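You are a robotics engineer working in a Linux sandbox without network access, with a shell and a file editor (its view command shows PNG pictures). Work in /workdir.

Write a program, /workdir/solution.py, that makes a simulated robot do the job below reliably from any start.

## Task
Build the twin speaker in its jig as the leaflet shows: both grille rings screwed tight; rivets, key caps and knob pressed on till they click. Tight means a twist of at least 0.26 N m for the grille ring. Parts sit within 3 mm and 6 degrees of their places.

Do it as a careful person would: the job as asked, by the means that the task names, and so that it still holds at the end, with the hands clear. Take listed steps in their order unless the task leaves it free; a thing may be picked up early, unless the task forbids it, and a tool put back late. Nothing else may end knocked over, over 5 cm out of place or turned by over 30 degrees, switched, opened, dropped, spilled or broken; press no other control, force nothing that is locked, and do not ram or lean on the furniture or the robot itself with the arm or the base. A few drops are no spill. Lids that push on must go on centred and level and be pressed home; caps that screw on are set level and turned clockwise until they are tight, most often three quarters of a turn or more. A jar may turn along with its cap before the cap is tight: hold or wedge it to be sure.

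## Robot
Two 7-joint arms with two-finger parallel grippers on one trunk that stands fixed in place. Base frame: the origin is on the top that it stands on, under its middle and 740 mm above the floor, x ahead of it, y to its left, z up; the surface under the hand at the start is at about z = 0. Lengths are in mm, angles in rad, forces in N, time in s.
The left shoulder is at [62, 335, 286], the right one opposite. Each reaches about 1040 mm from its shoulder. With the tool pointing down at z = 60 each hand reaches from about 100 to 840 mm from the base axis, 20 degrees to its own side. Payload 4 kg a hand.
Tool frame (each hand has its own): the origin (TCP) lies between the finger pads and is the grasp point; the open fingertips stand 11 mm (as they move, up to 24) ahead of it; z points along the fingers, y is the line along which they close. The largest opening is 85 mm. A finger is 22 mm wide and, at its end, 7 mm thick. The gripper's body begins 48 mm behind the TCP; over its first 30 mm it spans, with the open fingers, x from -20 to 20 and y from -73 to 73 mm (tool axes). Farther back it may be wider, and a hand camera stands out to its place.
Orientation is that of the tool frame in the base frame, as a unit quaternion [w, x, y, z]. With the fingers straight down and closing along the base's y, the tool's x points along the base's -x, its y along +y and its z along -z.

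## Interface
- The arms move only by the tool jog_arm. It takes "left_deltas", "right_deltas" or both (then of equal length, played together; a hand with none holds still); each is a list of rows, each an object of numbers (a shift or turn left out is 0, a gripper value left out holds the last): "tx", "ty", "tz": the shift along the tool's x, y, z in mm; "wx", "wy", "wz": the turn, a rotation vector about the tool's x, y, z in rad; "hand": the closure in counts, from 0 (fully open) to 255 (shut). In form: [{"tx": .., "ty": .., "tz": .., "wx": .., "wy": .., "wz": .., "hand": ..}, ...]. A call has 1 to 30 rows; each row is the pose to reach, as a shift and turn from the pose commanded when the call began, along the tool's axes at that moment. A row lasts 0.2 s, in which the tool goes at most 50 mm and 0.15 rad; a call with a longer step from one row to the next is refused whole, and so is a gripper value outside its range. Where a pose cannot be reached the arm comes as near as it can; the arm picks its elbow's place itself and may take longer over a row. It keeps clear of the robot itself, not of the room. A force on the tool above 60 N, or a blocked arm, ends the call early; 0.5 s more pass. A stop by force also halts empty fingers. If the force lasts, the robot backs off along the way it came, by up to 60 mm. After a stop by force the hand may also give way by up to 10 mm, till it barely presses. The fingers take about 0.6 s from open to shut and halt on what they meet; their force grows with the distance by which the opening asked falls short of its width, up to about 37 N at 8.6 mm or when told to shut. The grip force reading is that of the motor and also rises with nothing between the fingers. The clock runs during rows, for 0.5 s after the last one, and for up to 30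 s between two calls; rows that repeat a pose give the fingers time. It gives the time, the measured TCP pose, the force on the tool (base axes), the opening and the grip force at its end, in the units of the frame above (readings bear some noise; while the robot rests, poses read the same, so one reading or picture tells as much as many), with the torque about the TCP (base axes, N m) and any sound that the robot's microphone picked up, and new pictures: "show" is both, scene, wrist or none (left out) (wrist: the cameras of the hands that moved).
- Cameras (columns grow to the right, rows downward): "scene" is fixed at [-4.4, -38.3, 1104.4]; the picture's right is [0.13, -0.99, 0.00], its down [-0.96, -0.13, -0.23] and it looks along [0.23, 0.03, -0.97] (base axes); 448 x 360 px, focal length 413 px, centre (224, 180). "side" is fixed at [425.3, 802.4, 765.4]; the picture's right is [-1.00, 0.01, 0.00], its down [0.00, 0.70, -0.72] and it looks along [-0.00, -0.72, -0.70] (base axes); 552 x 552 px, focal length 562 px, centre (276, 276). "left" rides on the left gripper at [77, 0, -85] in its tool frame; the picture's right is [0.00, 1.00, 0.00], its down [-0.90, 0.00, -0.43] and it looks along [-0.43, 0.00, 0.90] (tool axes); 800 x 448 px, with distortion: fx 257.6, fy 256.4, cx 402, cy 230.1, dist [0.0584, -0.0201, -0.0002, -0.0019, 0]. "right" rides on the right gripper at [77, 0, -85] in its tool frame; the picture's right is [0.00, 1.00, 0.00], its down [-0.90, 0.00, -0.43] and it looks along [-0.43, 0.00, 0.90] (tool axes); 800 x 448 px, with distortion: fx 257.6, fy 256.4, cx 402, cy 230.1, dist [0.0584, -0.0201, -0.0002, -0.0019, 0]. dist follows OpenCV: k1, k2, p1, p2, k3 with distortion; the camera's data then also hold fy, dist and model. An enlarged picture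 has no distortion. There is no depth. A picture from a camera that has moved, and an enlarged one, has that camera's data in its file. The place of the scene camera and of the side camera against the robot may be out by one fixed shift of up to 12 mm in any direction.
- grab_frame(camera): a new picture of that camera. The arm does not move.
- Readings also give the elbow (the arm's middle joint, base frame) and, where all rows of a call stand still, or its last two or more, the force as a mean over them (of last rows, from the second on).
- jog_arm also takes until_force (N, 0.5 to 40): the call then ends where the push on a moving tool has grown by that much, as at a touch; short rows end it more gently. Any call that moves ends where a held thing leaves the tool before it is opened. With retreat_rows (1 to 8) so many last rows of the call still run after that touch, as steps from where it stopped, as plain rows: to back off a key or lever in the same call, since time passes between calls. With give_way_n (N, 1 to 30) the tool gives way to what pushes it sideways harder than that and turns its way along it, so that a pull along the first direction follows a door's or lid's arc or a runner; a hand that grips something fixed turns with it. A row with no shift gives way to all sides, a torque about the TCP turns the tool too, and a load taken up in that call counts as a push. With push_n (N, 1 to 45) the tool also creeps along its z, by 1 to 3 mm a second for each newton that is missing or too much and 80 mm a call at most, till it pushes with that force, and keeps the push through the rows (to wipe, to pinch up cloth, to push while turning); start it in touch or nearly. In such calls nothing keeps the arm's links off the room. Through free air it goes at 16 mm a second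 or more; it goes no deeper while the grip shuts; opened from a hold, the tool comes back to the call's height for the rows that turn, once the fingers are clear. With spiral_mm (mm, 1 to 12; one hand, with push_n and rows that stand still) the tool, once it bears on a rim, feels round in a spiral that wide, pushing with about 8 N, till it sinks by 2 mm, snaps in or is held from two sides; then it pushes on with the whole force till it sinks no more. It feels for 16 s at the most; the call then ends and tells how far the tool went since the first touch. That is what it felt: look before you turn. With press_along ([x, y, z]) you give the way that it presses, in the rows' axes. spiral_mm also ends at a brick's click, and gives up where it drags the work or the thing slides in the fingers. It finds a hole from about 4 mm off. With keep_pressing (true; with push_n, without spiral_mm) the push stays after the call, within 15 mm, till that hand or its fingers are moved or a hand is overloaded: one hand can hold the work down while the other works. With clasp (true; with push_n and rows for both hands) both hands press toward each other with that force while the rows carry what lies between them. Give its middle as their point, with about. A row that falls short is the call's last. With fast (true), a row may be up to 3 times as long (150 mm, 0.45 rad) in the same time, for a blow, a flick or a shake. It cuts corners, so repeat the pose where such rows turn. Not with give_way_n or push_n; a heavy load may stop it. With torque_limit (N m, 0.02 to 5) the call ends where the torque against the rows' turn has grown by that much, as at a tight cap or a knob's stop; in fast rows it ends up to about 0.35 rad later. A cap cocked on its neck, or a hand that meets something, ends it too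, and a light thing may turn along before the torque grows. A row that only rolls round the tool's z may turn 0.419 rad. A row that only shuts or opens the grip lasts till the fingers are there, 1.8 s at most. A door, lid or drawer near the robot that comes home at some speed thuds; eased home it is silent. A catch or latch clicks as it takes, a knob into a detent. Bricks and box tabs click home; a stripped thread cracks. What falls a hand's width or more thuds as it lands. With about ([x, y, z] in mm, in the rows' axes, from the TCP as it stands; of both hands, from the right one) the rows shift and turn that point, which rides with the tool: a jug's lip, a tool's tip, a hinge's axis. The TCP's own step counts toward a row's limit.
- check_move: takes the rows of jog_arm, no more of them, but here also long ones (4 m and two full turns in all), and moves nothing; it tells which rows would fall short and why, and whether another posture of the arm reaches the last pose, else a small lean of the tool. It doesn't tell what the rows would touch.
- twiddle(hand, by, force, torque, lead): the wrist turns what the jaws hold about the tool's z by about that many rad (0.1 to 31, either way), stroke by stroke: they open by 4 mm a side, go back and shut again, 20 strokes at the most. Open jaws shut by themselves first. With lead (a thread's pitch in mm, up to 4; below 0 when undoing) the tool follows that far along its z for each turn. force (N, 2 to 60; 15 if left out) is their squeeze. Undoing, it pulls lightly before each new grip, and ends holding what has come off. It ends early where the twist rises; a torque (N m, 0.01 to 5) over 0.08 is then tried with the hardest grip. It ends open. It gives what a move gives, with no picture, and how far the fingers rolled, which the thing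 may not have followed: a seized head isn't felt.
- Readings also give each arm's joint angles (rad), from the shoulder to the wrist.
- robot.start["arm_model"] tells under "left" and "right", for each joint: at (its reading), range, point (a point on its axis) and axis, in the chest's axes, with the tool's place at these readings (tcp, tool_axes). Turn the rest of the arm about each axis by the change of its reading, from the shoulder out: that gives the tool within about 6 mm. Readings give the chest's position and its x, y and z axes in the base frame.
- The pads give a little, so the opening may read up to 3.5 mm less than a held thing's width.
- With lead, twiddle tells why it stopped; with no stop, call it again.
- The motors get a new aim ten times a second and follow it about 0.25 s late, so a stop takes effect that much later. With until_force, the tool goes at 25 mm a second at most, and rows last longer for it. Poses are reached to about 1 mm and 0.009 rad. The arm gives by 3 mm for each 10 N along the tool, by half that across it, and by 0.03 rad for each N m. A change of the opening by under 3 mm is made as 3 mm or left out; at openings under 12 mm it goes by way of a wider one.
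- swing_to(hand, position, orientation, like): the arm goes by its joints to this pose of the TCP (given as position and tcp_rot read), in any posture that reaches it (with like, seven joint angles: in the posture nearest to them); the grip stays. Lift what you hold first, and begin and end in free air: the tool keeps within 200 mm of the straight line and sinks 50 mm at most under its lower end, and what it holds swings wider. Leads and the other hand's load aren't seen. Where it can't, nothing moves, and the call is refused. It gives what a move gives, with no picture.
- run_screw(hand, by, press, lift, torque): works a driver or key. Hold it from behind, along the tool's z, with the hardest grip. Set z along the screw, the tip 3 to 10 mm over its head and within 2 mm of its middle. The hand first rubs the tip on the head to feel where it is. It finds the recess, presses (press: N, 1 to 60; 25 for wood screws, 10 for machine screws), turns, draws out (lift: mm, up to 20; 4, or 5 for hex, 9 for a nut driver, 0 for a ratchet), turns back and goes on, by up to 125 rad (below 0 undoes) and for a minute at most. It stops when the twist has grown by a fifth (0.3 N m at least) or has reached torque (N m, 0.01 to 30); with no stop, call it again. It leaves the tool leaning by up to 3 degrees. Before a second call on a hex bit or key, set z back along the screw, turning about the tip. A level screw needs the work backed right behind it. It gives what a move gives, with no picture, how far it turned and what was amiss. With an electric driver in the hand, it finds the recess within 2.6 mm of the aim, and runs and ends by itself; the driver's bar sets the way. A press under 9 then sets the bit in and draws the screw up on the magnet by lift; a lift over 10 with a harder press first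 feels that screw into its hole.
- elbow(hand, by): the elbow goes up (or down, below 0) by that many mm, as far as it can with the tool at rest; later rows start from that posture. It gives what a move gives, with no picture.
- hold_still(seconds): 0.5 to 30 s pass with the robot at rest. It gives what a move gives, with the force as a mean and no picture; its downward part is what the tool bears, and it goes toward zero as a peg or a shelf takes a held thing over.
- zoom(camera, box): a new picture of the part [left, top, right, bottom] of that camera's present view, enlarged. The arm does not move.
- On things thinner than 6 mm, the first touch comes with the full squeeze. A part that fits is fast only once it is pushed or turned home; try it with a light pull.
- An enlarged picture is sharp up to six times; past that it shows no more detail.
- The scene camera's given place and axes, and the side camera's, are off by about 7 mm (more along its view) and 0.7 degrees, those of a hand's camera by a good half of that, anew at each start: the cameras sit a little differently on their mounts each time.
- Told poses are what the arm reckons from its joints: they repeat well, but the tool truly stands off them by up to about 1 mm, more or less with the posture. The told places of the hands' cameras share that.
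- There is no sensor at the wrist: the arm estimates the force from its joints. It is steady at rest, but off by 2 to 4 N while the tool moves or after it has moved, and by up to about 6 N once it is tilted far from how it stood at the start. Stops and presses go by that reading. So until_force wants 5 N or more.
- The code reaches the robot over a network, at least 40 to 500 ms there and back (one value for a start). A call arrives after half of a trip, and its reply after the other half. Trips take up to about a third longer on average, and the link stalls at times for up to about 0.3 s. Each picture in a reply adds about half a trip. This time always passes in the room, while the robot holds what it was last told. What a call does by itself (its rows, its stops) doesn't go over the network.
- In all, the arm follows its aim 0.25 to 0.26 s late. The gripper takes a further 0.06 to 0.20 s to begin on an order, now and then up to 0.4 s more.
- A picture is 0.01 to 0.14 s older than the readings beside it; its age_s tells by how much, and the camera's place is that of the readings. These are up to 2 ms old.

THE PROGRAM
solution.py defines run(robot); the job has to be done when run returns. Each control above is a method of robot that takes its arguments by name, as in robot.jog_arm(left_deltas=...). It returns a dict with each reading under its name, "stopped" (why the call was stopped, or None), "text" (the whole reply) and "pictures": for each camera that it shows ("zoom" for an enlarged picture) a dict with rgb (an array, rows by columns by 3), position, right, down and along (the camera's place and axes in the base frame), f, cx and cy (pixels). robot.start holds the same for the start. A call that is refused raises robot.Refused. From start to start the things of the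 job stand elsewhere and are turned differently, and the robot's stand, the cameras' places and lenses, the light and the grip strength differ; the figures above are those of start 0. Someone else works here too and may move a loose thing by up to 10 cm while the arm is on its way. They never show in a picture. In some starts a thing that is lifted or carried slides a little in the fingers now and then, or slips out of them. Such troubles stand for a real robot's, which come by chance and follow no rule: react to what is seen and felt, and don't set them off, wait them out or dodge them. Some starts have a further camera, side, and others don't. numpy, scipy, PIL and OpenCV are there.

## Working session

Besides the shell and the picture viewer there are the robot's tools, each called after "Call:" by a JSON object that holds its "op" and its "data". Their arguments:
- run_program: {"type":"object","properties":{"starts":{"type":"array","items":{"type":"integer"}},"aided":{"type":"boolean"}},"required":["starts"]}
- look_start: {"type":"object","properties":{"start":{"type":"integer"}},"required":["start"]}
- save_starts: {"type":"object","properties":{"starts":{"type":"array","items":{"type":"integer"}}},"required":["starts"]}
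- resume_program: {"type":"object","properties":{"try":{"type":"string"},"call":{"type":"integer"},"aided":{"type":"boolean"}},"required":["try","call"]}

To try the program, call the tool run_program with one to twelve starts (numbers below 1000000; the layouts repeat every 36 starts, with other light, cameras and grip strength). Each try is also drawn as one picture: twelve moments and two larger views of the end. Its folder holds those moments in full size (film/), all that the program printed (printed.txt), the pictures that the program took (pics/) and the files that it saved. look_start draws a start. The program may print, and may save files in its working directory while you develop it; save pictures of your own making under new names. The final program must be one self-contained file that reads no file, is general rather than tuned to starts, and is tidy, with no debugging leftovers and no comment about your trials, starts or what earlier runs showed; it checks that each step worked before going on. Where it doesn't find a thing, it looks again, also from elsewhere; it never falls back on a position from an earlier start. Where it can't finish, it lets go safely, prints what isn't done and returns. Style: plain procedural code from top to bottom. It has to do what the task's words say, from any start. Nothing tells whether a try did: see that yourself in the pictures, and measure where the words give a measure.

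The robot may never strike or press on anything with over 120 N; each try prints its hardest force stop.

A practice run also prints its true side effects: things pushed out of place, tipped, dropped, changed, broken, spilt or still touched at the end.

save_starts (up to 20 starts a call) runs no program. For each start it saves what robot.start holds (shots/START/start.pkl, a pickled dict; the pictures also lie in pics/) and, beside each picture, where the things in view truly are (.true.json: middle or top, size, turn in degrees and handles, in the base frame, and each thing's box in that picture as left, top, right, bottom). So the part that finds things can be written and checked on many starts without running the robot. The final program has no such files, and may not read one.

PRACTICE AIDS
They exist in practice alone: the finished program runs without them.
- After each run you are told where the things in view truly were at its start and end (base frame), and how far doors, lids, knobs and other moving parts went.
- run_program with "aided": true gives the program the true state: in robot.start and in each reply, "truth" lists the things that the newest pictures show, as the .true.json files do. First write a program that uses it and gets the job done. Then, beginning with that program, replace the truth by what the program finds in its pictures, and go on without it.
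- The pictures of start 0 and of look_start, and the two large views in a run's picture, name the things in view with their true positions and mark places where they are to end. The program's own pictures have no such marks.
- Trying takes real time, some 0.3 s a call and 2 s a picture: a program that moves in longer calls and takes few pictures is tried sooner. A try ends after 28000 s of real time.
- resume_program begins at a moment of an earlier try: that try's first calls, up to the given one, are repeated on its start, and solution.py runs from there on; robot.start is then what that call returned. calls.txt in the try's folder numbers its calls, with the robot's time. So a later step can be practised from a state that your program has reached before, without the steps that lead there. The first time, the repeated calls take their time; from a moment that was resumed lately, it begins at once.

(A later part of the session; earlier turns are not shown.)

```bash
cd /workdir; cat src/g_hand.py src/h_job.py dbg.py build.sh; echo ------; cat x5.py; echo -----; cat x6.py
```

```text
# ---------------------------------------------------------------- taking and placing

def pieces_round(thing, reach):
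    others = [t for t in cell["fixed"] + cell["built"] + cell["loose"] if t is not thing]
    return near_pieces(cell["room"] + pieces_of(others), middle_of(thing), reach)


def take(plan):
    """Look at a part from two places, and close the fingers on it. Tells whether they hold it."""
    hand, thing, width = plan["hand"], plan["thing"], plan["width"]
    kind, opening = thing["kind"], min(plan["width"] + 12, 85)
    grasp, level = thing["pose"] @ plan["grip"], thing["pose"][2, 3]
    points, solids = gripper_points(opening), obstacles(hand)
    vantages = [raised(grasp, 70 + LOOKS[kind][2] / 2) @ shift(-back, 0, 0) for back in (65, 35, 0)]
    vantage = next((v for v in vantages if joints_for(hand, v) is not None and clearance(apply(v, points), solids, 15) >= 15), vantages[-1])
    if not travel(hand, vantage):
        return False
    known = pieces_round(thing, LOOKS[kind][2] + 80)
    views = [look(hand, points_of(thing), 14)]
    first = dict(views[0], covers=views[0]["covers"] + known)
    pose = search(SHAPES[kind], [thing["pose"] @ turn(Z * by) for by in (0, -0.04, 0.04)[:1 + 2 * bool(LOOKS[kind][4])]], first, 8, 0.6)
    pose, score = refine(SHAPES[kind], pose, [first], freedom_of(kind, pose))
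    keep(f'take{len(cell["built"])}a', views[0]); log('look1', kind, round(score, 2), pose[:3, 3] - thing['pose'][:3, 3])  #DBG
    if score < 0.5:
        return False
    thing["pose"] = pose
    move(hand, raised(pose @ plan["grip"], 35), opening)
    views.append(look(hand, points_of(thing), 6))
    pose, found = refine(SHAPES[kind], pose, [dict(view, covers=view["covers"] + known) for view in views], freedom_of(kind, pose, 1.0), (8, 6, 4, 3, 2, 2))
    score = refine(SHAPES[kind], pose, [dict(views[1], covers=views[1]["covers"] + known)], [0.1] * 3 + [0] * 3, (2,))[1]
    keep(f'take{len(cell["built"])}b', views[1]); log('look2', kind, round(found, 2), round(score, 2), pose[:3, 3] - thing['pose'][:3, 3], pose[:3, 3])  #DBG
    if score < 0.45:
        return False
    pose = thing["pose"] = raised(pose, 0.4 * (level - pose[2, 3]))
    grasp = pose @ plan["grip"]
    stopped = move(hand, grasp, pace=4, until_force=9)["stopped"]
    log('down', stopped, (inverse(grasp) @ tool(hand))[:3, 3]); brief(hand)  #DBG
    if stopped:
        move(hand, raised(grasp, 40))
        return False
    reached = tool(hand)
    held = set_fingers(hand, 0)
    brief(hand)  #DBG
    grip = inverse(reached) @ pose
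    cell["loose"] = [t for t in cell["loose"] if t is not thing]
    cell["held"][hand] = {"kind": kind, "grip": shift(0, -(grip @ plan["grip"])[1, 3], 0) @ grip, "width": width, "read": held}
    move(hand, raised(grasp, 30), pace=10)
    brief(hand)  #DBG
    return True


def fit_held(hand):
    """See how the part sits in the fingers, where it may have slid or turned. Gives the share of its edges that were found."""
    held = cell["held"][hand]
    tip = shift(0, 0, tip_of(held["width"]) - 4)
    shape = joined([(SHAPES[held["kind"]], inverse(tip) @ held["grip"])])
    frame = tool(hand) @ tip
    view = look(hand, apply(frame, shape["points"]), 8)
    keep(f'held{len(cell["built"])}', view)  #DBG
    down = frame[2, :3] * -1
    yaws = (-0.04, 0, 0.04) if held["kind"] == "front panel" else (0,)
    stubby = held["kind"] in (*STEMS, "knob")
    freedom = [0.3, 0.5, 3, 0, 0, 0] if stubby else [3, 1, 3, 0.03, 0.1, 0.05]
    starts = [nudged(frame, [*(slide * down), 0, nod, yaw]) for slide in (0, 2.5, 5)
              for nod in np.arange(-3, 4) * 0.06 if nod == 0 or not stubby for yaw in yaws]
    starts = [frame] + [pose for _, pose in ranked(shape, starts, view, 3, 0.75, (frame[:3, 0], frame[:3, 1]))[:4]]
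    pose, found = max((refine(shape, start, [view], freedom, (9, 6, 4, 3, 2, 2)) for start in starts), key=lambda fit: fit[1])
    log('held', round(found, 2), (inverse(frame) @ pose)[:3, 3], 1e3 * rotvec(inverse(frame) @ pose))  #DBG
    if found > 0.55:
        held["grip"] = inverse(tool(hand)) @ pose @ inverse(tip) @ held["grip"]
    return found


def locate(hand, base, near):
    """See afresh where a thing that is built in stands, from the hand's present place."""
    view = look(hand, [near, apply(tool(hand), [60, 0, 40])], 45)
    others = [thing for thing in [cell["housing"]] + cell["built"] if thing is not base]
    view["covers"] += pieces_of(others)
    if cell["held"][hand]:
        view["covers"].append((SHAPES[cell["held"][hand]["kind"]], tool(hand) @ cell["held"][hand]["grip"]))
    keep(f'base{len(cell["built"])}', view)  #DBG
    pose, found = refine(SHAPES[base["kind"]], base["pose"], [view], [1, 1, 0.7, 0.001, 0.001, 0.006], (5, 4, 3, 2, 2), 1200)
    log('locate', base['kind'], round(found, 2), (inverse(base['pose']) @ pose)[:3, 3], 1e3 * rotvec(inverse(base['pose']) @ pose), pose[:3, 3])  #DBG
    if found > 0.55:
        base["pose"] = shift(*(pose - base["pose"])[:3, 3]) @ base["pose"] @ turn(Z * rotvec(inverse(base["pose"]) @ pose)[2])
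    return found


def base_of(name):
    return next(thing for thing in [cell["housing"]] + cell["built"] if thing["kind"] == name)


# ---------------------------------------------------------------- the job

def make_room():
    """The robot's own parts, and the walls along the far and the right edge of the table."""
    if "housing" not in cell:
        return robot_pieces()
    walls = shape_of([block(50, 900, 0, 900, 540, 0), block(900, 50, 0, 900, 0, -800)])
    return robot_pieces() + [(walls, shift(*cell["housing"]["pose"][:2, 3], 0))]


def begin(robot):
    start = robot.start
    cell.clear()
    cell.update(robot=robot, reading=start, mount=dict.fromkeys(HANDS, MOUNT), samples=dict.fromkeys(HANDS, 1),
                held=dict.fromkeys(HANDS), fixed=[], built=[], loose=[], gain={}, table=[(0, -700), (760, 700)])
    cell["shoulder"] = {hand: np.array(start["arm_model"][hand]["point"][0]) * [1, 1, 0] + start["chest position"] for hand in HANDS}
    cell["lens"] = {hand: dict(start["pictures"][hand], rgb=None) for hand in HANDS}
    cell["aim"] = {hand: tool(hand) for hand in HANDS}
    cell["room"] = make_room()
    for hand in HANDS:
        move(hand, raised(tool(hand), max(345 - tool(hand)[2, 3], 0)))
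        swing(hand, rest_pose(hand))


def get_bearings():
    views = []
    for hand in HANDS:
        mine = survey_views(hand, [(330, 330), (600, 330), (560, 60), (330, 60)], 430)
        cell["gain"][hand] = white_balance(mine)
        views += mine
        if "housing" not in cell:
            found = find_kind("housing", mine, cell["room"])
            pose = found[0]["pose"]
            cell["housing"] = {"kind": "housing", "pose": flat_pose(*pose[:3, 3], wrap(yaw_of(pose), np.pi))}
            cell["fixed"] = [cell["housing"]]
        calibrate(hand)
        park(hand)
    housing = cell["housing"]["pose"]
    for view in views:
        view["pose"] = view["tool"] @ cell["mount"][view["hand"]]
    [keep(f's{k}', v) for k, v in enumerate(views)]  #DBG
    cell["table"] = [(0, housing[1, 3] - 660), (housing[0, 3] + 460, housing[1, 3] + 660)]
    cell["room"] = make_room()
    cell["fixed"] += [{"kind": "jig", "pose": housing}, find_leaflet([v for v in views if v["pose"][0, 3] > 500], housing)]
    return sort_out(views)


def survey():
    """Look the whole table over again."""
    views = []
    for hand in HANDS:
        park(other(hand))
        views += survey_views(hand, [(330, 330), (600, 330), (560, 60), (330, 60)], 430)
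    return sort_out(views)


import pickle, time, base64, zlib
LOG = open('log.txt', 'w', buffering=1)
np.set_printoptions(precision=2, suppress=True, linewidth=170, legacy='1.25')
def log(*a): print(f"[{cell['reading']['clock']:.0f} #{CALLS[0]}]", *a, file=LOG)
CALLS = [0]
KEPT = {}
def keep(name, view):
    KEPT[name] = KEPT.get(name, 0) + 1
    name += '' if KEPT[name] == 1 else f'_{KEPT[name]}'
    ok, png = cv2.imencode('.png', view['rgb'][..., ::-1])
    pickle.dump({k: v for k, v in view.items() if k in ('hand','tool','pose','f','fy','cx','cy','dist')} | {'reading': {k: v for k, v in cell['reading'].items() if k not in ('pictures', 'truth')}, 'state': state()}, open(name + '.pkl', 'wb'))
    open(name + '.png', 'wb').write(png.tobytes())
def state():
    return {k: v for k, v in cell.items() if k not in ('robot', 'reading', 'room')}
def checkpoint(name):
    pickle.dump((CALLS[0], state()), open(f'cp_{name}.pkl', 'wb')); log('checkpoint', name)
def brief(h):
    r = cell['reading']
    log(' ', h, r[h+'_position'], 'F', r[h+'_contact_force'], 'T', r[h+'_torque'], 'w', r[h+'_width'], r[h+'_finger_force'])
def extra(r):
    return [l for l in r['text'].split('\n') if not l.startswith(('clock', 'left_', 'right_', 'chest', 'left joints', 'right joints')) and l.strip()]
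class Counted:
    def __init__(self, robot): self.r = robot; self.start = robot.start; self.Refused = robot.Refused
    def __getattr__(self, name):
        def call(**kw):
            CALLS[0] += 1
            try: r = getattr(self.r, name)(**kw)
            except self.Refused as e:
                log('REFUSED', name, e); raise
            if name not in ('zoom', 'grab_frame', 'check_move') and (r['stopped'] or extra(r)): log('   >>', name, [e.replace('the force on the tool changed by as much as was asked; the commanded pose now lies on the row\'s line, as far along as the tool got', 'UNTIL') for e in extra(r)], {k: r[k] for k in r if not k.startswith(('left','right','chest','stopped')) and k not in ('text','pictures','clock','truth')} or '')
            return r
        return call
def restore(robot, blob):
    n, st = pickle.loads(zlib.decompress(base64.b64decode(blob)))
    CALLS[0] = n
    cell.clear(); cell.update(st); cell.update(robot=Counted(robot), reading=robot.start); cell['room'] = make_room()
#!/bin/bash
# build.sh x.py [checkpoint.pkl] : test build
cat src/*.py dbg.py > solution.py
if [ -n "$2" ]; then python3 -c "
import base64,zlib,pickle,sys
b=open('$2','rb').read(); print('BLOB =',repr(base64.b64encode(zlib.compress(b)).decode())); print('resume at call',pickle.loads(b)[0],file=sys.stderr)" >> solution.py; fi
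cat $1 >> solution.py
cd /tmp && python3 -c "exec(open('/workdir/solution.py').read())"
------
def hand_over(giver):
    taker, held = other(giver), cell['held'][giver]
    meet = shift(*cell['housing']['pose'][:2, 3], 0) @ shift(140, 0, 125) @ turn(X * -SIDE[giver] * np.pi / 2)
    cost, pose = best_pose(giver, [meet @ twin @ inverse(held['grip']) for twin in symmetries(held['kind'])], held['width'], obstacles(giver), lambda pose: -20 * pose[2, 0])
    assert travel(giver, pose)
    fit_held(giver)
    part = tool(giver) @ held['grip']
    grip = shift(0, 0, 8 - tip_of(14))
    grasp = max((part @ twin @ grip for twin in symmetries(held['kind'])), key=lambda pose: pose[2, 0])
    set_fingers(taker, 26)
    assert travel(taker, grasp @ shift(0, 0, -50))
    move(taker, grasp, pace=3, until_force=8); log('in', (inverse(grasp) @ tool(taker))[:3, 3]); brief(taker)
    set_fingers(taker, 0); brief(taker); brief(giver)
    set_fingers(giver, 24); brief(taker); brief(giver)
    cell['held'][taker] = dict(held, grip=inverse(grasp) @ part, width=14); cell['held'][giver] = None
    move(giver, cell['aim'][giver] @ shift(0, 0, -50)); brief(taker)
    log('park', park(giver))
    return taker
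def set_down(hand, place):
    held = cell['held'][hand]
    goal = place @ inverse(held['grip'])
    log('set down', place[:3,3], travel(hand, raised(goal, 25))); brief(hand)
    move(hand, raised(goal, 4), pace=10)
    move(hand, raised(goal, -4), pace=1, until_force=6); log('touch', (inverse(goal) @ tool(hand))[:3, 3]); brief(hand)
    set_fingers(hand, min(held['width'] + 12, 85)); brief(hand)
    cell['loose'].append({'kind': held['kind'], 'pose': place}); cell['held'][hand] = None
    move(hand, raised(goal, 45))

def place(hand, step):
    kind, on, seat = step
    base = base_of(on); held = cell['held'][hand]
    cost, pose = placing_pose(hand, kind, base['pose'] @ seat, inverse(held['grip']), held['width'])
    twin = inverse(base['pose'] @ seat) @ pose @ held['grip']
    up = {'speaker driver': 35, 'grille ring': 32}.get(kind, 25)
    assert travel(hand, raised(pose, up))
    fit_held(hand); locate(hand, base, (base['pose'] @ seat)[:3, 3])
    goal = base['pose'] @ seat @ twin @ inverse(held['grip'])
    move(hand, raised(goal, up - 8), pace=10)
    move(hand, raised(goal, -4), pace=1.2, until_force=6); log('touch', (inverse(goal) @ tool(hand))[:3, 3]); brief(hand)
    if kind == 'grille ring':
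        checkpoint('ring')
        keep('ring', look(hand, [(base['pose'] @ seat)[:3, 3]], 45))
        for k in range(3):
            note(hand, cell['robot'].twiddle(hand=hand, by=9.0, force=40, torque=0.45, lead=3)); log('twiddle', (inverse(goal) @ tool(hand))[:3, 3], rotvec(inverse(goal) @ tool(hand))); brief(hand)
            keep('ring', look(hand, [(base['pose'] @ seat)[:3, 3]], 45))
            if k == 0 and 'tight' in cell['reading']['text']: break
    elif kind != 'speaker driver':
        for f in (12, 18, 24, 30):
            r = move(hand, cell['aim'][hand], rests=7, push_n=f); log('push', f, (inverse(goal) @ tool(hand))[:3, 3]); brief(hand)
            if r.get('heard'): break
    set_fingers(hand, held['width'] + 6); brief(hand)
    thing = {'kind': kind, 'pose': base['pose'] @ seat}
    cell['held'][hand] = None; cell['built'].append(thing)
    move(hand, raised(tool(hand), 40), pace=10); brief(hand)
    locate(hand, thing, thing['pose'][:3, 3])
def do_step(step):
    where = base_of(step[1])['pose'] @ step[2]
    for attempt in range(4):
        things = [th for th in cell['loose'] if th['kind'] == step[0]]
        plans = []
        if step[0] == 'push rivet':
            for th in things:
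                for hand in HANDS:
                    for lean in (0, 0.3, -0.3, 0.5, -0.5):
                        for grip, width in grips_on(step[0], lean):
                            cost, pose = picking_pose(hand, th, grip, width)
                            plans.append({"cost": cost + 20 * abs(lean), "hand": hand, "thing": th, "grip": inverse(th["pose"]) @ pose, "width": width})
        else:
            plans = [p for th in things for p in direct_plans(th, where)]
        if plans:
            plan = min(plans, key=lambda p: p['cost']); hand = plan['hand']; log('plan', hand, plan['cost']); park(other(hand))
            if take(plan):
                if step[0] == 'push rivet': hand = hand_over(hand)
                place(hand, step); checkpoint(len(cell['built'])); return True
            set_fingers(hand, 85); survey()
        else:
            plan = moving_plan(things[0], lambda th: direct_plans(th, where))
            log('moving', plan['hand'], plan['cost'], plan['grip'][:3, 2])
            park(other(plan['hand']))
            if take(plan): set_down(plan['hand'], plan['place'])
            else: survey()
def run(robot):
    restore(robot, BLOB)
    for step in STEPS[len(cell['built']):]:
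        if not do_step(step): return
-----
def hand_over(giver):
    taker, held = other(giver), cell['held'][giver]
    meet = shift(*cell['housing']['pose'][:2, 3], 0) @ shift(140, 0, 125) @ turn(X * -SIDE[giver] * np.pi / 2)
    cost, pose = best_pose(giver, [meet @ twin @ inverse(held['grip']) for twin in symmetries(held['kind'])], held['width'], obstacles(giver), lambda pose: -20 * pose[2, 0])
    assert travel(giver, pose)
    fit_held(giver)
    part = tool(giver) @ held['grip']
    grip = shift(0, 0, 8 - tip_of(14))
    grasp = max((part @ twin @ grip for twin in symmetries(held['kind'])), key=lambda pose: pose[2, 0])
    set_fingers(taker, 26)
    assert travel(taker, grasp @ shift(0, 0, -50))
    move(taker, grasp, pace=3, until_force=8); log('in', (inverse(grasp) @ tool(taker))[:3, 3]); brief(taker)
    set_fingers(taker, 0); brief(taker); brief(giver)
    set_fingers(giver, 24); brief(taker); brief(giver)
    cell['held'][taker] = dict(held, grip=inverse(grasp) @ part, width=14); cell['held'][giver] = None
    move(giver, cell['aim'][giver] @ shift(0, 0, -50)); brief(taker)
    log('park', park(giver))
    return taker
def set_down(hand, place):
    held = cell['held'][hand]
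    goal = place @ inverse(held['grip'])
    log('set down', place[:3,3], travel(hand, raised(goal, 25))); brief(hand)
    move(hand, raised(goal, 4), pace=10)
    move(hand, raised(goal, -4), pace=1, until_force=6); log('touch', (inverse(goal) @ tool(hand))[:3, 3]); brief(hand)
    set_fingers(hand, min(held['width'] + 12, 85)); brief(hand)
    cell['loose'].append({'kind': held['kind'], 'pose': place}); cell['held'][hand] = None
    move(hand, raised(goal, 45))

def place(hand, step):
    kind, on, seat = step
    base = base_of(on); held = cell['held'][hand]
    cost, pose = placing_pose(hand, kind, base['pose'] @ seat, inverse(held['grip']), held['width'])
    twin = inverse(base['pose'] @ seat) @ pose @ held['grip']
    up = {'speaker driver': 35, 'grille ring': 32}.get(kind, 25)
    assert travel(hand, raised(pose, up))
    fit_held(hand); locate(hand, base, (base['pose'] @ seat)[:3, 3])
    goal = base['pose'] @ seat @ twin @ inverse(held['grip'])
    move(hand, raised(goal, up - 8), pace=10)
    move(hand, raised(goal, -4), pace=1.2, until_force=6); log('touch', (inverse(goal) @ tool(hand))[:3, 3]); brief(hand)
    if kind == 'grille ring':
        checkpoint('ring')
        keep('ring', look(hand, [(base['pose'] @ seat)[:3, 3]], 45))
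        for k in range(3):
            note(hand, cell['robot'].twiddle(hand=hand, by=9.0, force=40, torque=0.45, lead=3)); log('twiddle', (inverse(goal) @ tool(hand))[:3, 3], rotvec(inverse(goal) @ tool(hand))); brief(hand)
            keep('ring', look(hand, [(base['pose'] @ seat)[:3, 3]], 45))
            if k == 0 and 'tight' in cell['reading']['text']: break
    elif kind != 'speaker driver':
        for f in (12, 18, 24, 30):
            r = move(hand, cell['aim'][hand], rests=7, push_n=f); log('push', f, (inverse(goal) @ tool(hand))[:3, 3]); brief(hand)
            if r.get('heard'): break
    set_fingers(hand, held['width'] + 6); brief(hand)
    thing = {'kind': kind, 'pose': base['pose'] @ seat}
    cell['held'][hand] = None; cell['built'].append(thing)
    move(hand, raised(tool(hand), 40), pace=10); brief(hand)
    locate(hand, thing, thing['pose'][:3, 3])
def do_step(step):
    where = base_of(step[1])['pose'] @ step[2]
    for attempt in range(4):
        things = [th for th in cell['loose'] if th['kind'] == step[0]]
        plans = []
        if step[0] == 'push rivet':
            for th in things:
                for hand in HANDS:
                    for lean in (0, 0.3, -0.3, 0.5, -0.5):
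                        for grip, width in grips_on(step[0], lean):
                            cost, pose = picking_pose(hand, th, grip, width)
                            plans.append({"cost": cost + 20 * abs(lean), "hand": hand, "thing": th, "grip": inverse(th["pose"]) @ pose, "width": width})
        else:
            plans = [p for th in things for p in direct_plans(th, where)]
        if plans:
            plan = min(plans, key=lambda p: p['cost']); hand = plan['hand']; log('plan', hand, plan['cost']); park(other(hand))
            if take(plan):
                if step[0] == 'push rivet': hand = hand_over(hand)
                place(hand, step); checkpoint(len(cell['built'])); return True
            set_fingers(hand, 85); survey()
        else:
            plan = moving_plan(things[0], lambda th: direct_plans(th, where))
            log('moving', plan['hand'], plan['cost'], plan['grip'][:3, 2])
            park(other(plan['hand']))
            if take(plan): set_down(plan['hand'], plan['place'])
            else: survey()

def run(robot):
    restore(robot, BLOB); hand = 'right'
    base = base_of('front panel'); seat = STEPS[12][2]
    z0 = tool(hand)[2, 3]; start = tool(hand)
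    for off in ((0, 0), (1.5, 0), (0, -1.5), (-1.5, 1), (0, 2.5)):
        if off != (0, 0):
            move(hand, raised(tool(hand), 22), pace=5); fit_held(hand); keep('drv', look(hand, [(base['pose'] @ seat)[:3, 3] + 15 * Z], 40))
            move(hand, shift(*off, 0) @ raised(home, 18), pace=5)
            move(hand, shift(*off, 0) @ raised(home, -3), pace=1.2, until_force=6); brief(hand)
        if tool(hand)[2, 3] > z0 - 5:
            move(hand, cell['aim'][hand], rests=4, push_n=10, spiral_mm=3); brief(hand)
        if off == (0, 0): home = tool(hand)
```

View /workdir/start0/pics/000_scene.png

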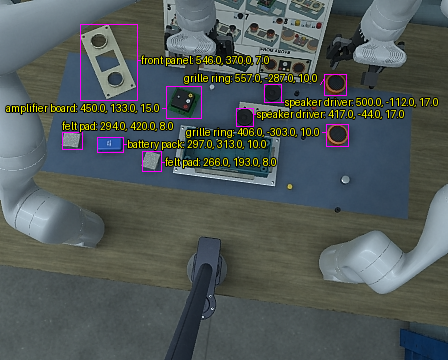

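View /workdir/start0/pics/000_side.png

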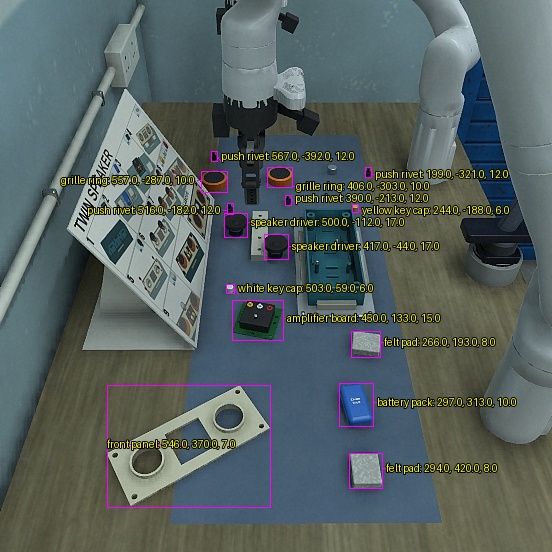

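```bash
cd /workdir; grep -hE "touch|push |twiddle|held |locate" runs/018_start0/log.txt | cut -c1-190 | head -90; ls runs/015_start0 | head -40; cat sh.py
```

```text
[763 #344] look1 push rivet 0.89 [-1.66  0.22  0.  ]
[765 #346] look2 push rivet 0.89 0.88 [-0.21 -0.01 -0.37] [ 197.82 -320.49   -0.37]
[782 #354] held 1.0 [-0.82 -0.13  0.64] [ 5.97  3.14 -8.94]
[836 #371] held 0.85 [0.19 0.09 1.38] [ 6.61 11.11 -0.12]
[836 #372] locate housing 1.0 [ 0.07  0.18 -0.22] [ 0.01 -0.01  1.11] [310.71  -9.98   0.  ]
[842 #374] touch [-0.81  0.03 -0.62]
[845 #375] push 12 [-1.2   0.43 -0.31]
[847 #376] push 18 [-0.89  0.52  0.68]
[851 #379] locate push rivet 0.94 [-0.09  0.16  0.09] [-0.   -0.   -0.01] [ 346.6  -110.99   63.81]
[877 #392] held 0.94 [-0.69 -0.02  1.52] [14.69 18.81 -0.53]
[877 #393] locate front panel 0.85 [0.53 0.74 0.1 ] [-0.    0.    0.58] [310.67  -9.26  47.99]
[886 #395] touch [ 0.07 -0.34 -0.11]
[889 #398] locate speaker driver 0.99 [ 0.17 -0.03 -0.56] [-0.08 -0.    0.04] [310.97  56.86  36.93]
[913 #409] held 0.9 [0.35 0.12 0.09] [-8.47 -4.24  4.61]
[913 #410] locate front panel 0.93 [-0.15 -0.51 -0.36] [0.01 0.01 1.6 ] [310.52  -9.77  47.63]
[921 #412] touch [-0.2  -0.08 -0.05]
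[924 #415] locate speaker driver 0.92 [-0.22 -0.31 -0.23] [ 0.01 -0.02  0.05] [310.27 -76.23  36.9 ]
[962 #429] touch [-0.45 -0.56 -0.61]
[991 #442] held 0.97 [-1.07  0.07  0.21] [-1.62  0.54 -0.08]
[991 #443] locate front panel 0.96 [-0.41 -0.03  0.38] [ 0.01 -0.02 -1.16] [310.11  -9.79  48.01]
[998 #445] touch [ 0.36 -0.57 -5.9 ]
[998 #447]    >> twiddle ['fingers rolled: 9.006', 'strokes: 4'] {'fingers rolled': 9.006, 'strokes': 4}
[1045 #447] twiddle [ 0.37  0.44 -3.2 ] [-0.    0.01 -0.42]
[1045 #449]    >> twiddle ['fingers rolled: 0.559', 'strokes: 2', 'stopped: the twist at the wrist rose to the torque asked for'] {'fingers rolled': 0.559, 'strokes': 2}
[1060 #449] twiddle [ 0.16 -0.46 -3.6 ] [-0.01  0.   -0.8 ]
[1060 #451]    >> twiddle ['fingers rolled: 0.035', 'strokes: 2', 'stopped: the twist at the wrist rose to the torque asked for'] {'fingers rolled': 0.035, 'strokes': 2}
[1073 #451] twiddle [ 0.26 -0.36 -4.  ] [-0.01  0.   -0.76]
[1077 #455] locate grille ring 1.0 [-0.75 -0.96  0.83] [0.05 0.06 0.03] [309.47  55.4   53.34]
[1100 #468] held 0.99 [-0.03  0.    0.34] [ 1.32  3.09 -2.31]
[1100 #469] locate front panel 0.96 [-0.32 -1.02 -0.3 ] [-0.05  0.02  5.22] [309.78 -10.81  47.71]
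[1105 #471] touch [  0.45   0.39 -17.96]
[1105 #473]    >> twiddle ['fingers rolled: 4.712', 'strokes: 2', 'stopped: the grip shut on nothing'] {'fingers rolled': 4.712, 'strokes': 2}
[1133 #473] twiddle [ -1.25  -1.11 -21.06] [ 0.   -0.    1.57]
[1133 #475]    >> twiddle ['fingers rolled: 0.017', 'strokes: 1', 'stopped: the grip shut on nothing'] {'fingers rolled': 0.017, 'strokes': 1}
[1147 #475] twiddle [ -1.15  -1.01 -21.46] [ 0.   -0.    1.65]
[1147 #477]    >> twiddle ['fingers rolled: 0.0', 'strokes: 0', 'stopped: the jaws are shut, and hold nothing'] {'fingers rolled': 0.0, 'strokes': 0}
[1150 #477] twiddle [ -1.05  -1.01 -21.46] [ 0.   -0.    1.65]
[1154 #481] locate grille ring 0.42 [-0.48  0.21  0.15] [-0.  0. -0.] [309.54 -76.75  52.36]
[1171 #492] held 0.93 [-0.23  0.05 -0.43] [  1.36 131.78  -0.35]
[1171 #493] locate amplifier board 0.69 [ 0.24  0.89 -0.33] [0.01 0.01 0.95] [310.53  -9.4   35.15]
[1178 #495] touch [-0.63  0.16 -0.37]
[1180 #496] push 12 [0.43 0.24 1.2 ]
[1183 #497] push 18 [0.35 0.17 1.51]
[1187 #500] locate red key cap 0.95 [-0.35  0.03  0.08] [-0.   -0.   -0.01] [294.2    8.66  56.24]
[1205 #513] held 0.91 [ 1.76  0.02 -2.45] [  0.49 -58.06   0.43]
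[1205 #514] locate amplifier board 0.72 [-0.28  0.28  0.1 ] [-0.01 -0.01  0.05] [310.25  -9.11  35.25]
[1211 #516] touch [ 0.36  0.58 -3.05]
[1214 #517] push 12 [ 0.18  0.68 -1.75]
[1217 #520] locate white key cap 0.93 [ 0.03 -0.87  0.29] [ 0.01  0.   -0.01] [294.28  -9.97  56.54]
[1251 #535] touch [ 0.43 -0.19 -0.1 ]
[1272 #550] held 0.89 [-0.57  0.03 -0.47] [  0.91 132.82  -0.1 ]
[1272 #551] locate amplifier board 0.96 [ 0.93 -0.    0.15] [0.01 0.   0.56] [311.18  -9.12  35.4 ]
[1279 #553] touch [ 0.64  0.21 -1.86]
[1281 #554] push 12 [ 1.16 -0.49 -0.21]
[1284 #555] push 18 [ 1.18 -0.49 -0.01]
[1288 #558] locate yellow key cap 1.0 [ 0.14 -0.47 -0.22] [-0.  0. -0.] [295.32 -27.57  56.19]
[1317 #573] touch [0.33 0.42 0.46]
[1339 #588] held 0.94 [-0.68  0.2   1.19] [  2.31 116.98  -0.18]
[1339 #589] locate amplifier board 0.73 [0.03 0.81 0.15] [-0.01 -0.    0.31] [311.21  -8.3   35.55]
[1345 #591] touch [-0.42  0.04 -6.22]
[1347 #592] push 12 [-0.41 -0.16 -6.12]
[1350 #593] push 18 [ 0.04 -0.46 -5.77]
[1352 #594] push 24 [ 3.02  0.04 -0.08]
[1354 #595] push 30 [ 3.41 -0.36  3.3 ]
[1358 #598] locate knob 0.19 [ 0.28 -0.44 -0.1 ] [ 0.  0. -0.] [323.49  -8.75  56.45]
base0.pkl
base0.png
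base1.pkl
base1.png
base1_2.pkl
base1_2.png
base2.pkl
base2.png
base2_2.pkl
base2_2.png
base3.pkl
base3.png
base3_2.pkl
base3_2.png
base4.pkl
base4.png
base4_2.pkl
base4_2.png
base5.pkl
base5.png
calls.txt
cp_1.pkl
cp_2.pkl
cp_3.pkl
cp_4.pkl
cp_5.pkl
film
film.png
held0.pkl
held0.png
held1.pkl
held1.png
held2.pkl
held2.png
held3.pkl
held3.png
held4.pkl
held4.png
log.txt
pics
import sys
from dev2 import *
def setup(v):
    cell.clear(); cell.update(v['state']); cell['reading']=v['reading']; cell['room']=make_room()
def show(run,names,cols=2,scale=1,over=True,gain=1.0):
    ims=[]
    for n in names:
        v=load(f'runs/{run}/{n}.pkl'); setup(v)
        items=[]
        if over:
            for h in HANDS:
                if cell['held'][h]: items.append((SHAPES[cell['held'][h]['kind']],tool(h)@cell['held'][h]['grip']))
            if over==2: items+=pieces_of([cell['housing']]+cell['built']+[t for t in cell['loose'] if in_picture(v,project(v,middle_of(t)))])
        im=draw(v,items,gain); cv2.putText(im,n,(5,20),0,0.7,(255,255,0),2); ims.append(im)
    montage(ims,cols,scale=scale)
if __name__=='__main__':
    import glob,os
    run=os.path.basename(glob.glob(f'runs/{sys.argv[1]}*')[0])
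    show(run,sys.argv[5:],int(sys.argv[2]),1 if int(sys.argv[2])<3 else 0.66,int(sys.argv[3]),float(sys.argv[4]))
```

```bash
cd /workdir; python3 sh.py 015 2 0 1.2 held0 held2 held3 held4; grep -hE " w " runs/015_start0/log.txt runs/017_start0/log.txt | cut -c1-150 | sed -n '1,14p;50,75p'; cat dev2.py
```

```text
[180 #71]   right [289.2, 238.5, 28.1] F [1.2, -0.4, 1.3] T [0.11, 0.06, 0.22] w 57.1 0.0 stop None []
[182 #72]   right [289.4, 239.0, 29.7] F [1.0, 0.3, 2.9] T [-0.16, 0.16, 0.16] w 26.9 36.9 stop None []
[183 #73]   right [288.9, 238.3, 58.3] F [0.6, -0.2, 1.0] T [0.0, 0.0, -0.03] w 26.4 36.6 stop None []
[195 #76]   right [309.4, 57.0, 88.3] F [-1.0, -0.9, 1.4] T [0.17, -0.31, 0.35] w 26.4 36.8 stop None []
[202 #80]   right [310.0, 57.6, 41.8] F [0.6, -2.0, 2.8] T [0.15, 0.04, 0.22] w 26.4 36.9 stop stopped in row 16 (right hand): the force on the tool c
[203 #81]   right [310.0, 57.6, 41.7] F [0.7, -1.7, 1.9] T [0.15, 0.04, 0.25] w 50.3 0.1 stop None []
[206 #82]   right [309.3, 57.2, 103.1] F [-0.1, -0.7, -0.1] T [-0.03, -0.07, -0.01] w 50.3 0.0 stop None []
[224 #89]   left [302.9, 419.7, 25.2] F [-0.9, 2.6, 2.1] T [-0.6, -0.27, 0.18] w 57.1 0.1 stop None []
[226 #90]   left [303.3, 419.5, 25.9] F [0.2, 1.3, 2.7] T [-0.67, -0.29, 0.31] w 26.9 37.2 stop None []
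[227 #91]   left [302.9, 419.6, 54.8] F [-1.0, 2.5, -1.7] T [-0.68, -0.31, 0.07] w 26.9 36.8 stop None []
[234 #94]   left [350.0, 223.7, 49.9] F [-0.3, 0.6, -1.0] T [-0.04, 0.06, -0.01] w 26.9 37.1 stop None []
[238 #96]   left [350.6, 223.4, 25.9] F [0.8, 3.9, -0.6] T [-0.81, -0.23, -0.04] w 26.9 36.8 stop stopped in row 7 (left hand): the force on the tool 
[239 #97]   left [350.4, 223.3, 25.9] F [0.7, 3.8, -1.4] T [-0.83, -0.2, -0.05] w 57.6 0.0 stop None []
[254 #103]   left [350.8, 213.8, 27.3] F [-0.5, 2.1, 1.1] T [-0.4, -0.26, 0.08] w 57.6 0.1 stop None []
[575 #269]   right [562.9, -389.4, 66.3] F [-0.5, -0.2, 1.3] T [0.0, -0.23, 0.0] w 6.0 35.5
[609 #281]   left [450.4, 6.9, 125.3] F [1.0, -1.2, -1.8] T [-0.57, -0.21, 0.07] w 26.0 0.0
[610 #282]   left [449.9, 6.9, 125.2] F [-0.3, -1.8, -1.8] T [-0.55, -0.11, 0.06] w 13.6 36.5
[610 #282]   right [449.6, -46.2, 125.0] F [0.9, -3.5, -1.2] T [0.09, -0.2, 0.27] w 5.6 35.2
[611 #283]   left [450.4, 6.9, 125.2] F [0.7, -2.8, -2.8] T [-0.81, -0.12, 0.11] w 13.6 36.3
[611 #283]   right [449.5, -46.2, 124.9] F [0.1, -4.2, -1.1] T [0.02, -0.33, 0.37] w 24.0 0.2
[613 #284]   left [450.2, 6.9, 125.2] F [0.9, -2.7, -2.9] T [-0.81, -0.12, 0.07] w 13.6 37.2
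[644 #295]   left [275.4, 90.8, 81.8] F [-0.3, 1.5, 0.4] T [-0.37, -0.13, -0.05] w 13.6 37.2
[646 #296]   left [275.0, 90.8, 80.4] F [-2.5, 3.9, 12.3] T [-0.54, -0.18, -0.14] w 13.6 37.1
[649 #297]   left [274.9, 90.8, 80.5] F [-0.2, 2.1, 0.8] T [-0.56, -0.23, -0.14] w 20.1 0.0
[650 #298]   left [275.8, 90.6, 117.1] F [-2.1, 1.9, 1.9] T [-0.37, -0.25, -0.05] w 20.1 0.0
[665 #306]   right [389.0, -212.7, 37.2] F [0.0, -1.2, 2.8] T [0.23, -0.1, 0.23] w 18.0 0.1
[666 #307]   right [388.9, -212.8, 37.0] F [0.1, -1.3, 3.0] T [0.2, -0.09, 0.29] w 6.0 35.1
[668 #308]   right [388.9, -213.4, 67.5] F [0.4, -1.2, 0.7] T [0.21, -0.14, -0.06] w 6.0 35.0
[700 #319]   left [450.8, 7.1, 125.0] F [2.2, 0.8, -2.8] T [-0.71, -0.18, -0.22] w 26.0 0.1
[701 #320]   left [450.1, 6.9, 124.8] F [0.4, -0.1, -1.6] T [-0.55, -0.28, 0.14] w 13.6 36.8
[701 #320]   right [450.5, -47.1, 124.8] F [1.3, -2.2, -2.3] T [0.27, -0.2, 0.61] w 6.0 34.9
[702 #321]   left [450.1, 6.8, 124.6] F [0.8, -0.1, -1.8] T [-0.58, -0.27, 0.15] w 13.6 37.0
[702 #321]   right [450.4, -47.0, 124.8] F [0.9, -2.1, -2.1] T [0.28, -0.2, 0.56] w 24.0 0.1
[704 #322]   left [450.1, 6.7, 124.7] F [0.8, -0.1, -1.8] T [-0.58, -0.28, 0.14] w 13.6 36.1
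[741 #334]   left [274.5, -109.8, 86.5] F [-0.6, 2.4, 2.3] T [-0.64, -0.14, 0.02] w 13.6 36.7
[744 #335]   left [275.0, -111.0, 82.2] F [-1.6, 3.0, 11.2] T [-0.24, -0.18, 0.01] w 13.6 36.5
[746 #336]   left [274.9, -111.0, 81.3] F [-1.5, 5.4, 18.0] T [-0.21, -0.02, -0.07] w 13.6 36.7
[748 #337]   left [274.8, -110.8, 81.2] F [0.7, 1.8, 0.2] T [-0.28, -0.04, -0.18] w 20.1 0.0
[750 #338]   left [275.0, -110.1, 112.4] F [-1.6, -1.0, 0.4] T [0.01, -0.2, -0.19] w 20.1 0.2
[768 #347]   right [210.7, -324.4, 37.6] F [-1.3, -2.0, 2.3] T [0.22, -0.4, 0.16] w 18.0 0.1
import pickle,glob,sys,time,json
for f in sorted(glob.glob('src/*.py')): exec(compile(open(f).read(),f,'exec'))
np.set_printoptions(precision=2,suppress=True,linewidth=170)
def load(f):
    v=pickle.load(open(f,'rb'))
    v['memo']={}
    if 'rgb' not in v: v['rgb']=cv2.imread(f[:-3]+'png')[...,::-1].copy()
    w=v['reading'][v['hand']+'_width']
    v['covers']=[(shape_of(gripper_solids(w)[-6:]+[block(20,30,-78,-48)]),v['tool'])]
    return v
def draw(view,items,gain=1.0):
    im=np.clip(view['rgb']*float(gain),0,255).astype(np.uint8).copy()
    for shape,pose in items:
        P,N,_=edge_points(shape,pose,view,900)
        if len(P)==0: continue
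        uv=project(view,apply(pose,P)); gap,cl=nearest_edges(view,uv,N,2)
        for (u,v),g,c in zip(uv,gap,cl):
            im[int(round(v)),int(round(u))]=(0,255,0) if abs(g)<2 and c>.15 else (255,0,0)
    return im
def montage(ims,cols=2,out='v/a.png',scale=1):
    h=max(i.shape[0] for i in ims); w=max(i.shape[1] for i in ims)
    M=np.zeros((h*((len(ims)+cols-1)//cols),w*cols,3),np.uint8)
    for k,i in enumerate(ims): M[(k//cols)*h:(k//cols)*h+i.shape[0],(k%cols)*w:(k%cols)*w+i.shape[1]]=i
    if scale!=1: M=cv2.resize(M,None,fx=scale,fy=scale,interpolation=cv2.INTER_AREA)
    cv2.imwrite(out,M[...,::-1])
def truth(s):
    seen={}
    for f in glob.glob(f'shots/{s%36}/pics/*.true.json'):
        for t in json.load(open(f))['things']: seen[(t['name'],tuple(t['centre']))]=t
    return list(seen.values())
def log(*a): print(*a)
def survey_views(s,run='012'):
    m,H=pickle.load(open(f'cal{s}.pkl','rb'))
    vs=[load(f) for f in sorted(glob.glob(f'runs/{run}_start{s}/s_*.pkl'))]
    for v in vs: v['pose']=v['tool']@m[v['hand']]
    return vs,H
YAWFIX={'battery pack':90,'felt pad':90,'amplifier board':90,'front panel':-90}
def truepose(t): return flat_pose(t['centre'][0],t['centre'][1],0,np.radians(t['yaw']+YAWFIX.get(t['name'],0)))
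class FakeRobot: pass
def offline(s):
    r=FakeRobot(); r.start=pickle.load(open(f'shots/{s%36}/start.pkl','rb'))
    cell.clear()
    cell.update(robot=r, reading=r.start, mount=dict.fromkeys(HANDS, MOUNT), samples=dict.fromkeys(HANDS, 1), held=dict.fromkeys(HANDS), fixed=[], built=[], loose=[])
    cell['shoulder']={h:np.array([60,330*SIDE[h],286.]) for h in HANDS}; cell['room']=robot_pieces()
COUNT={'felt pad':2,'grille ring':2,'speaker driver':2,'push rivet':4}
```

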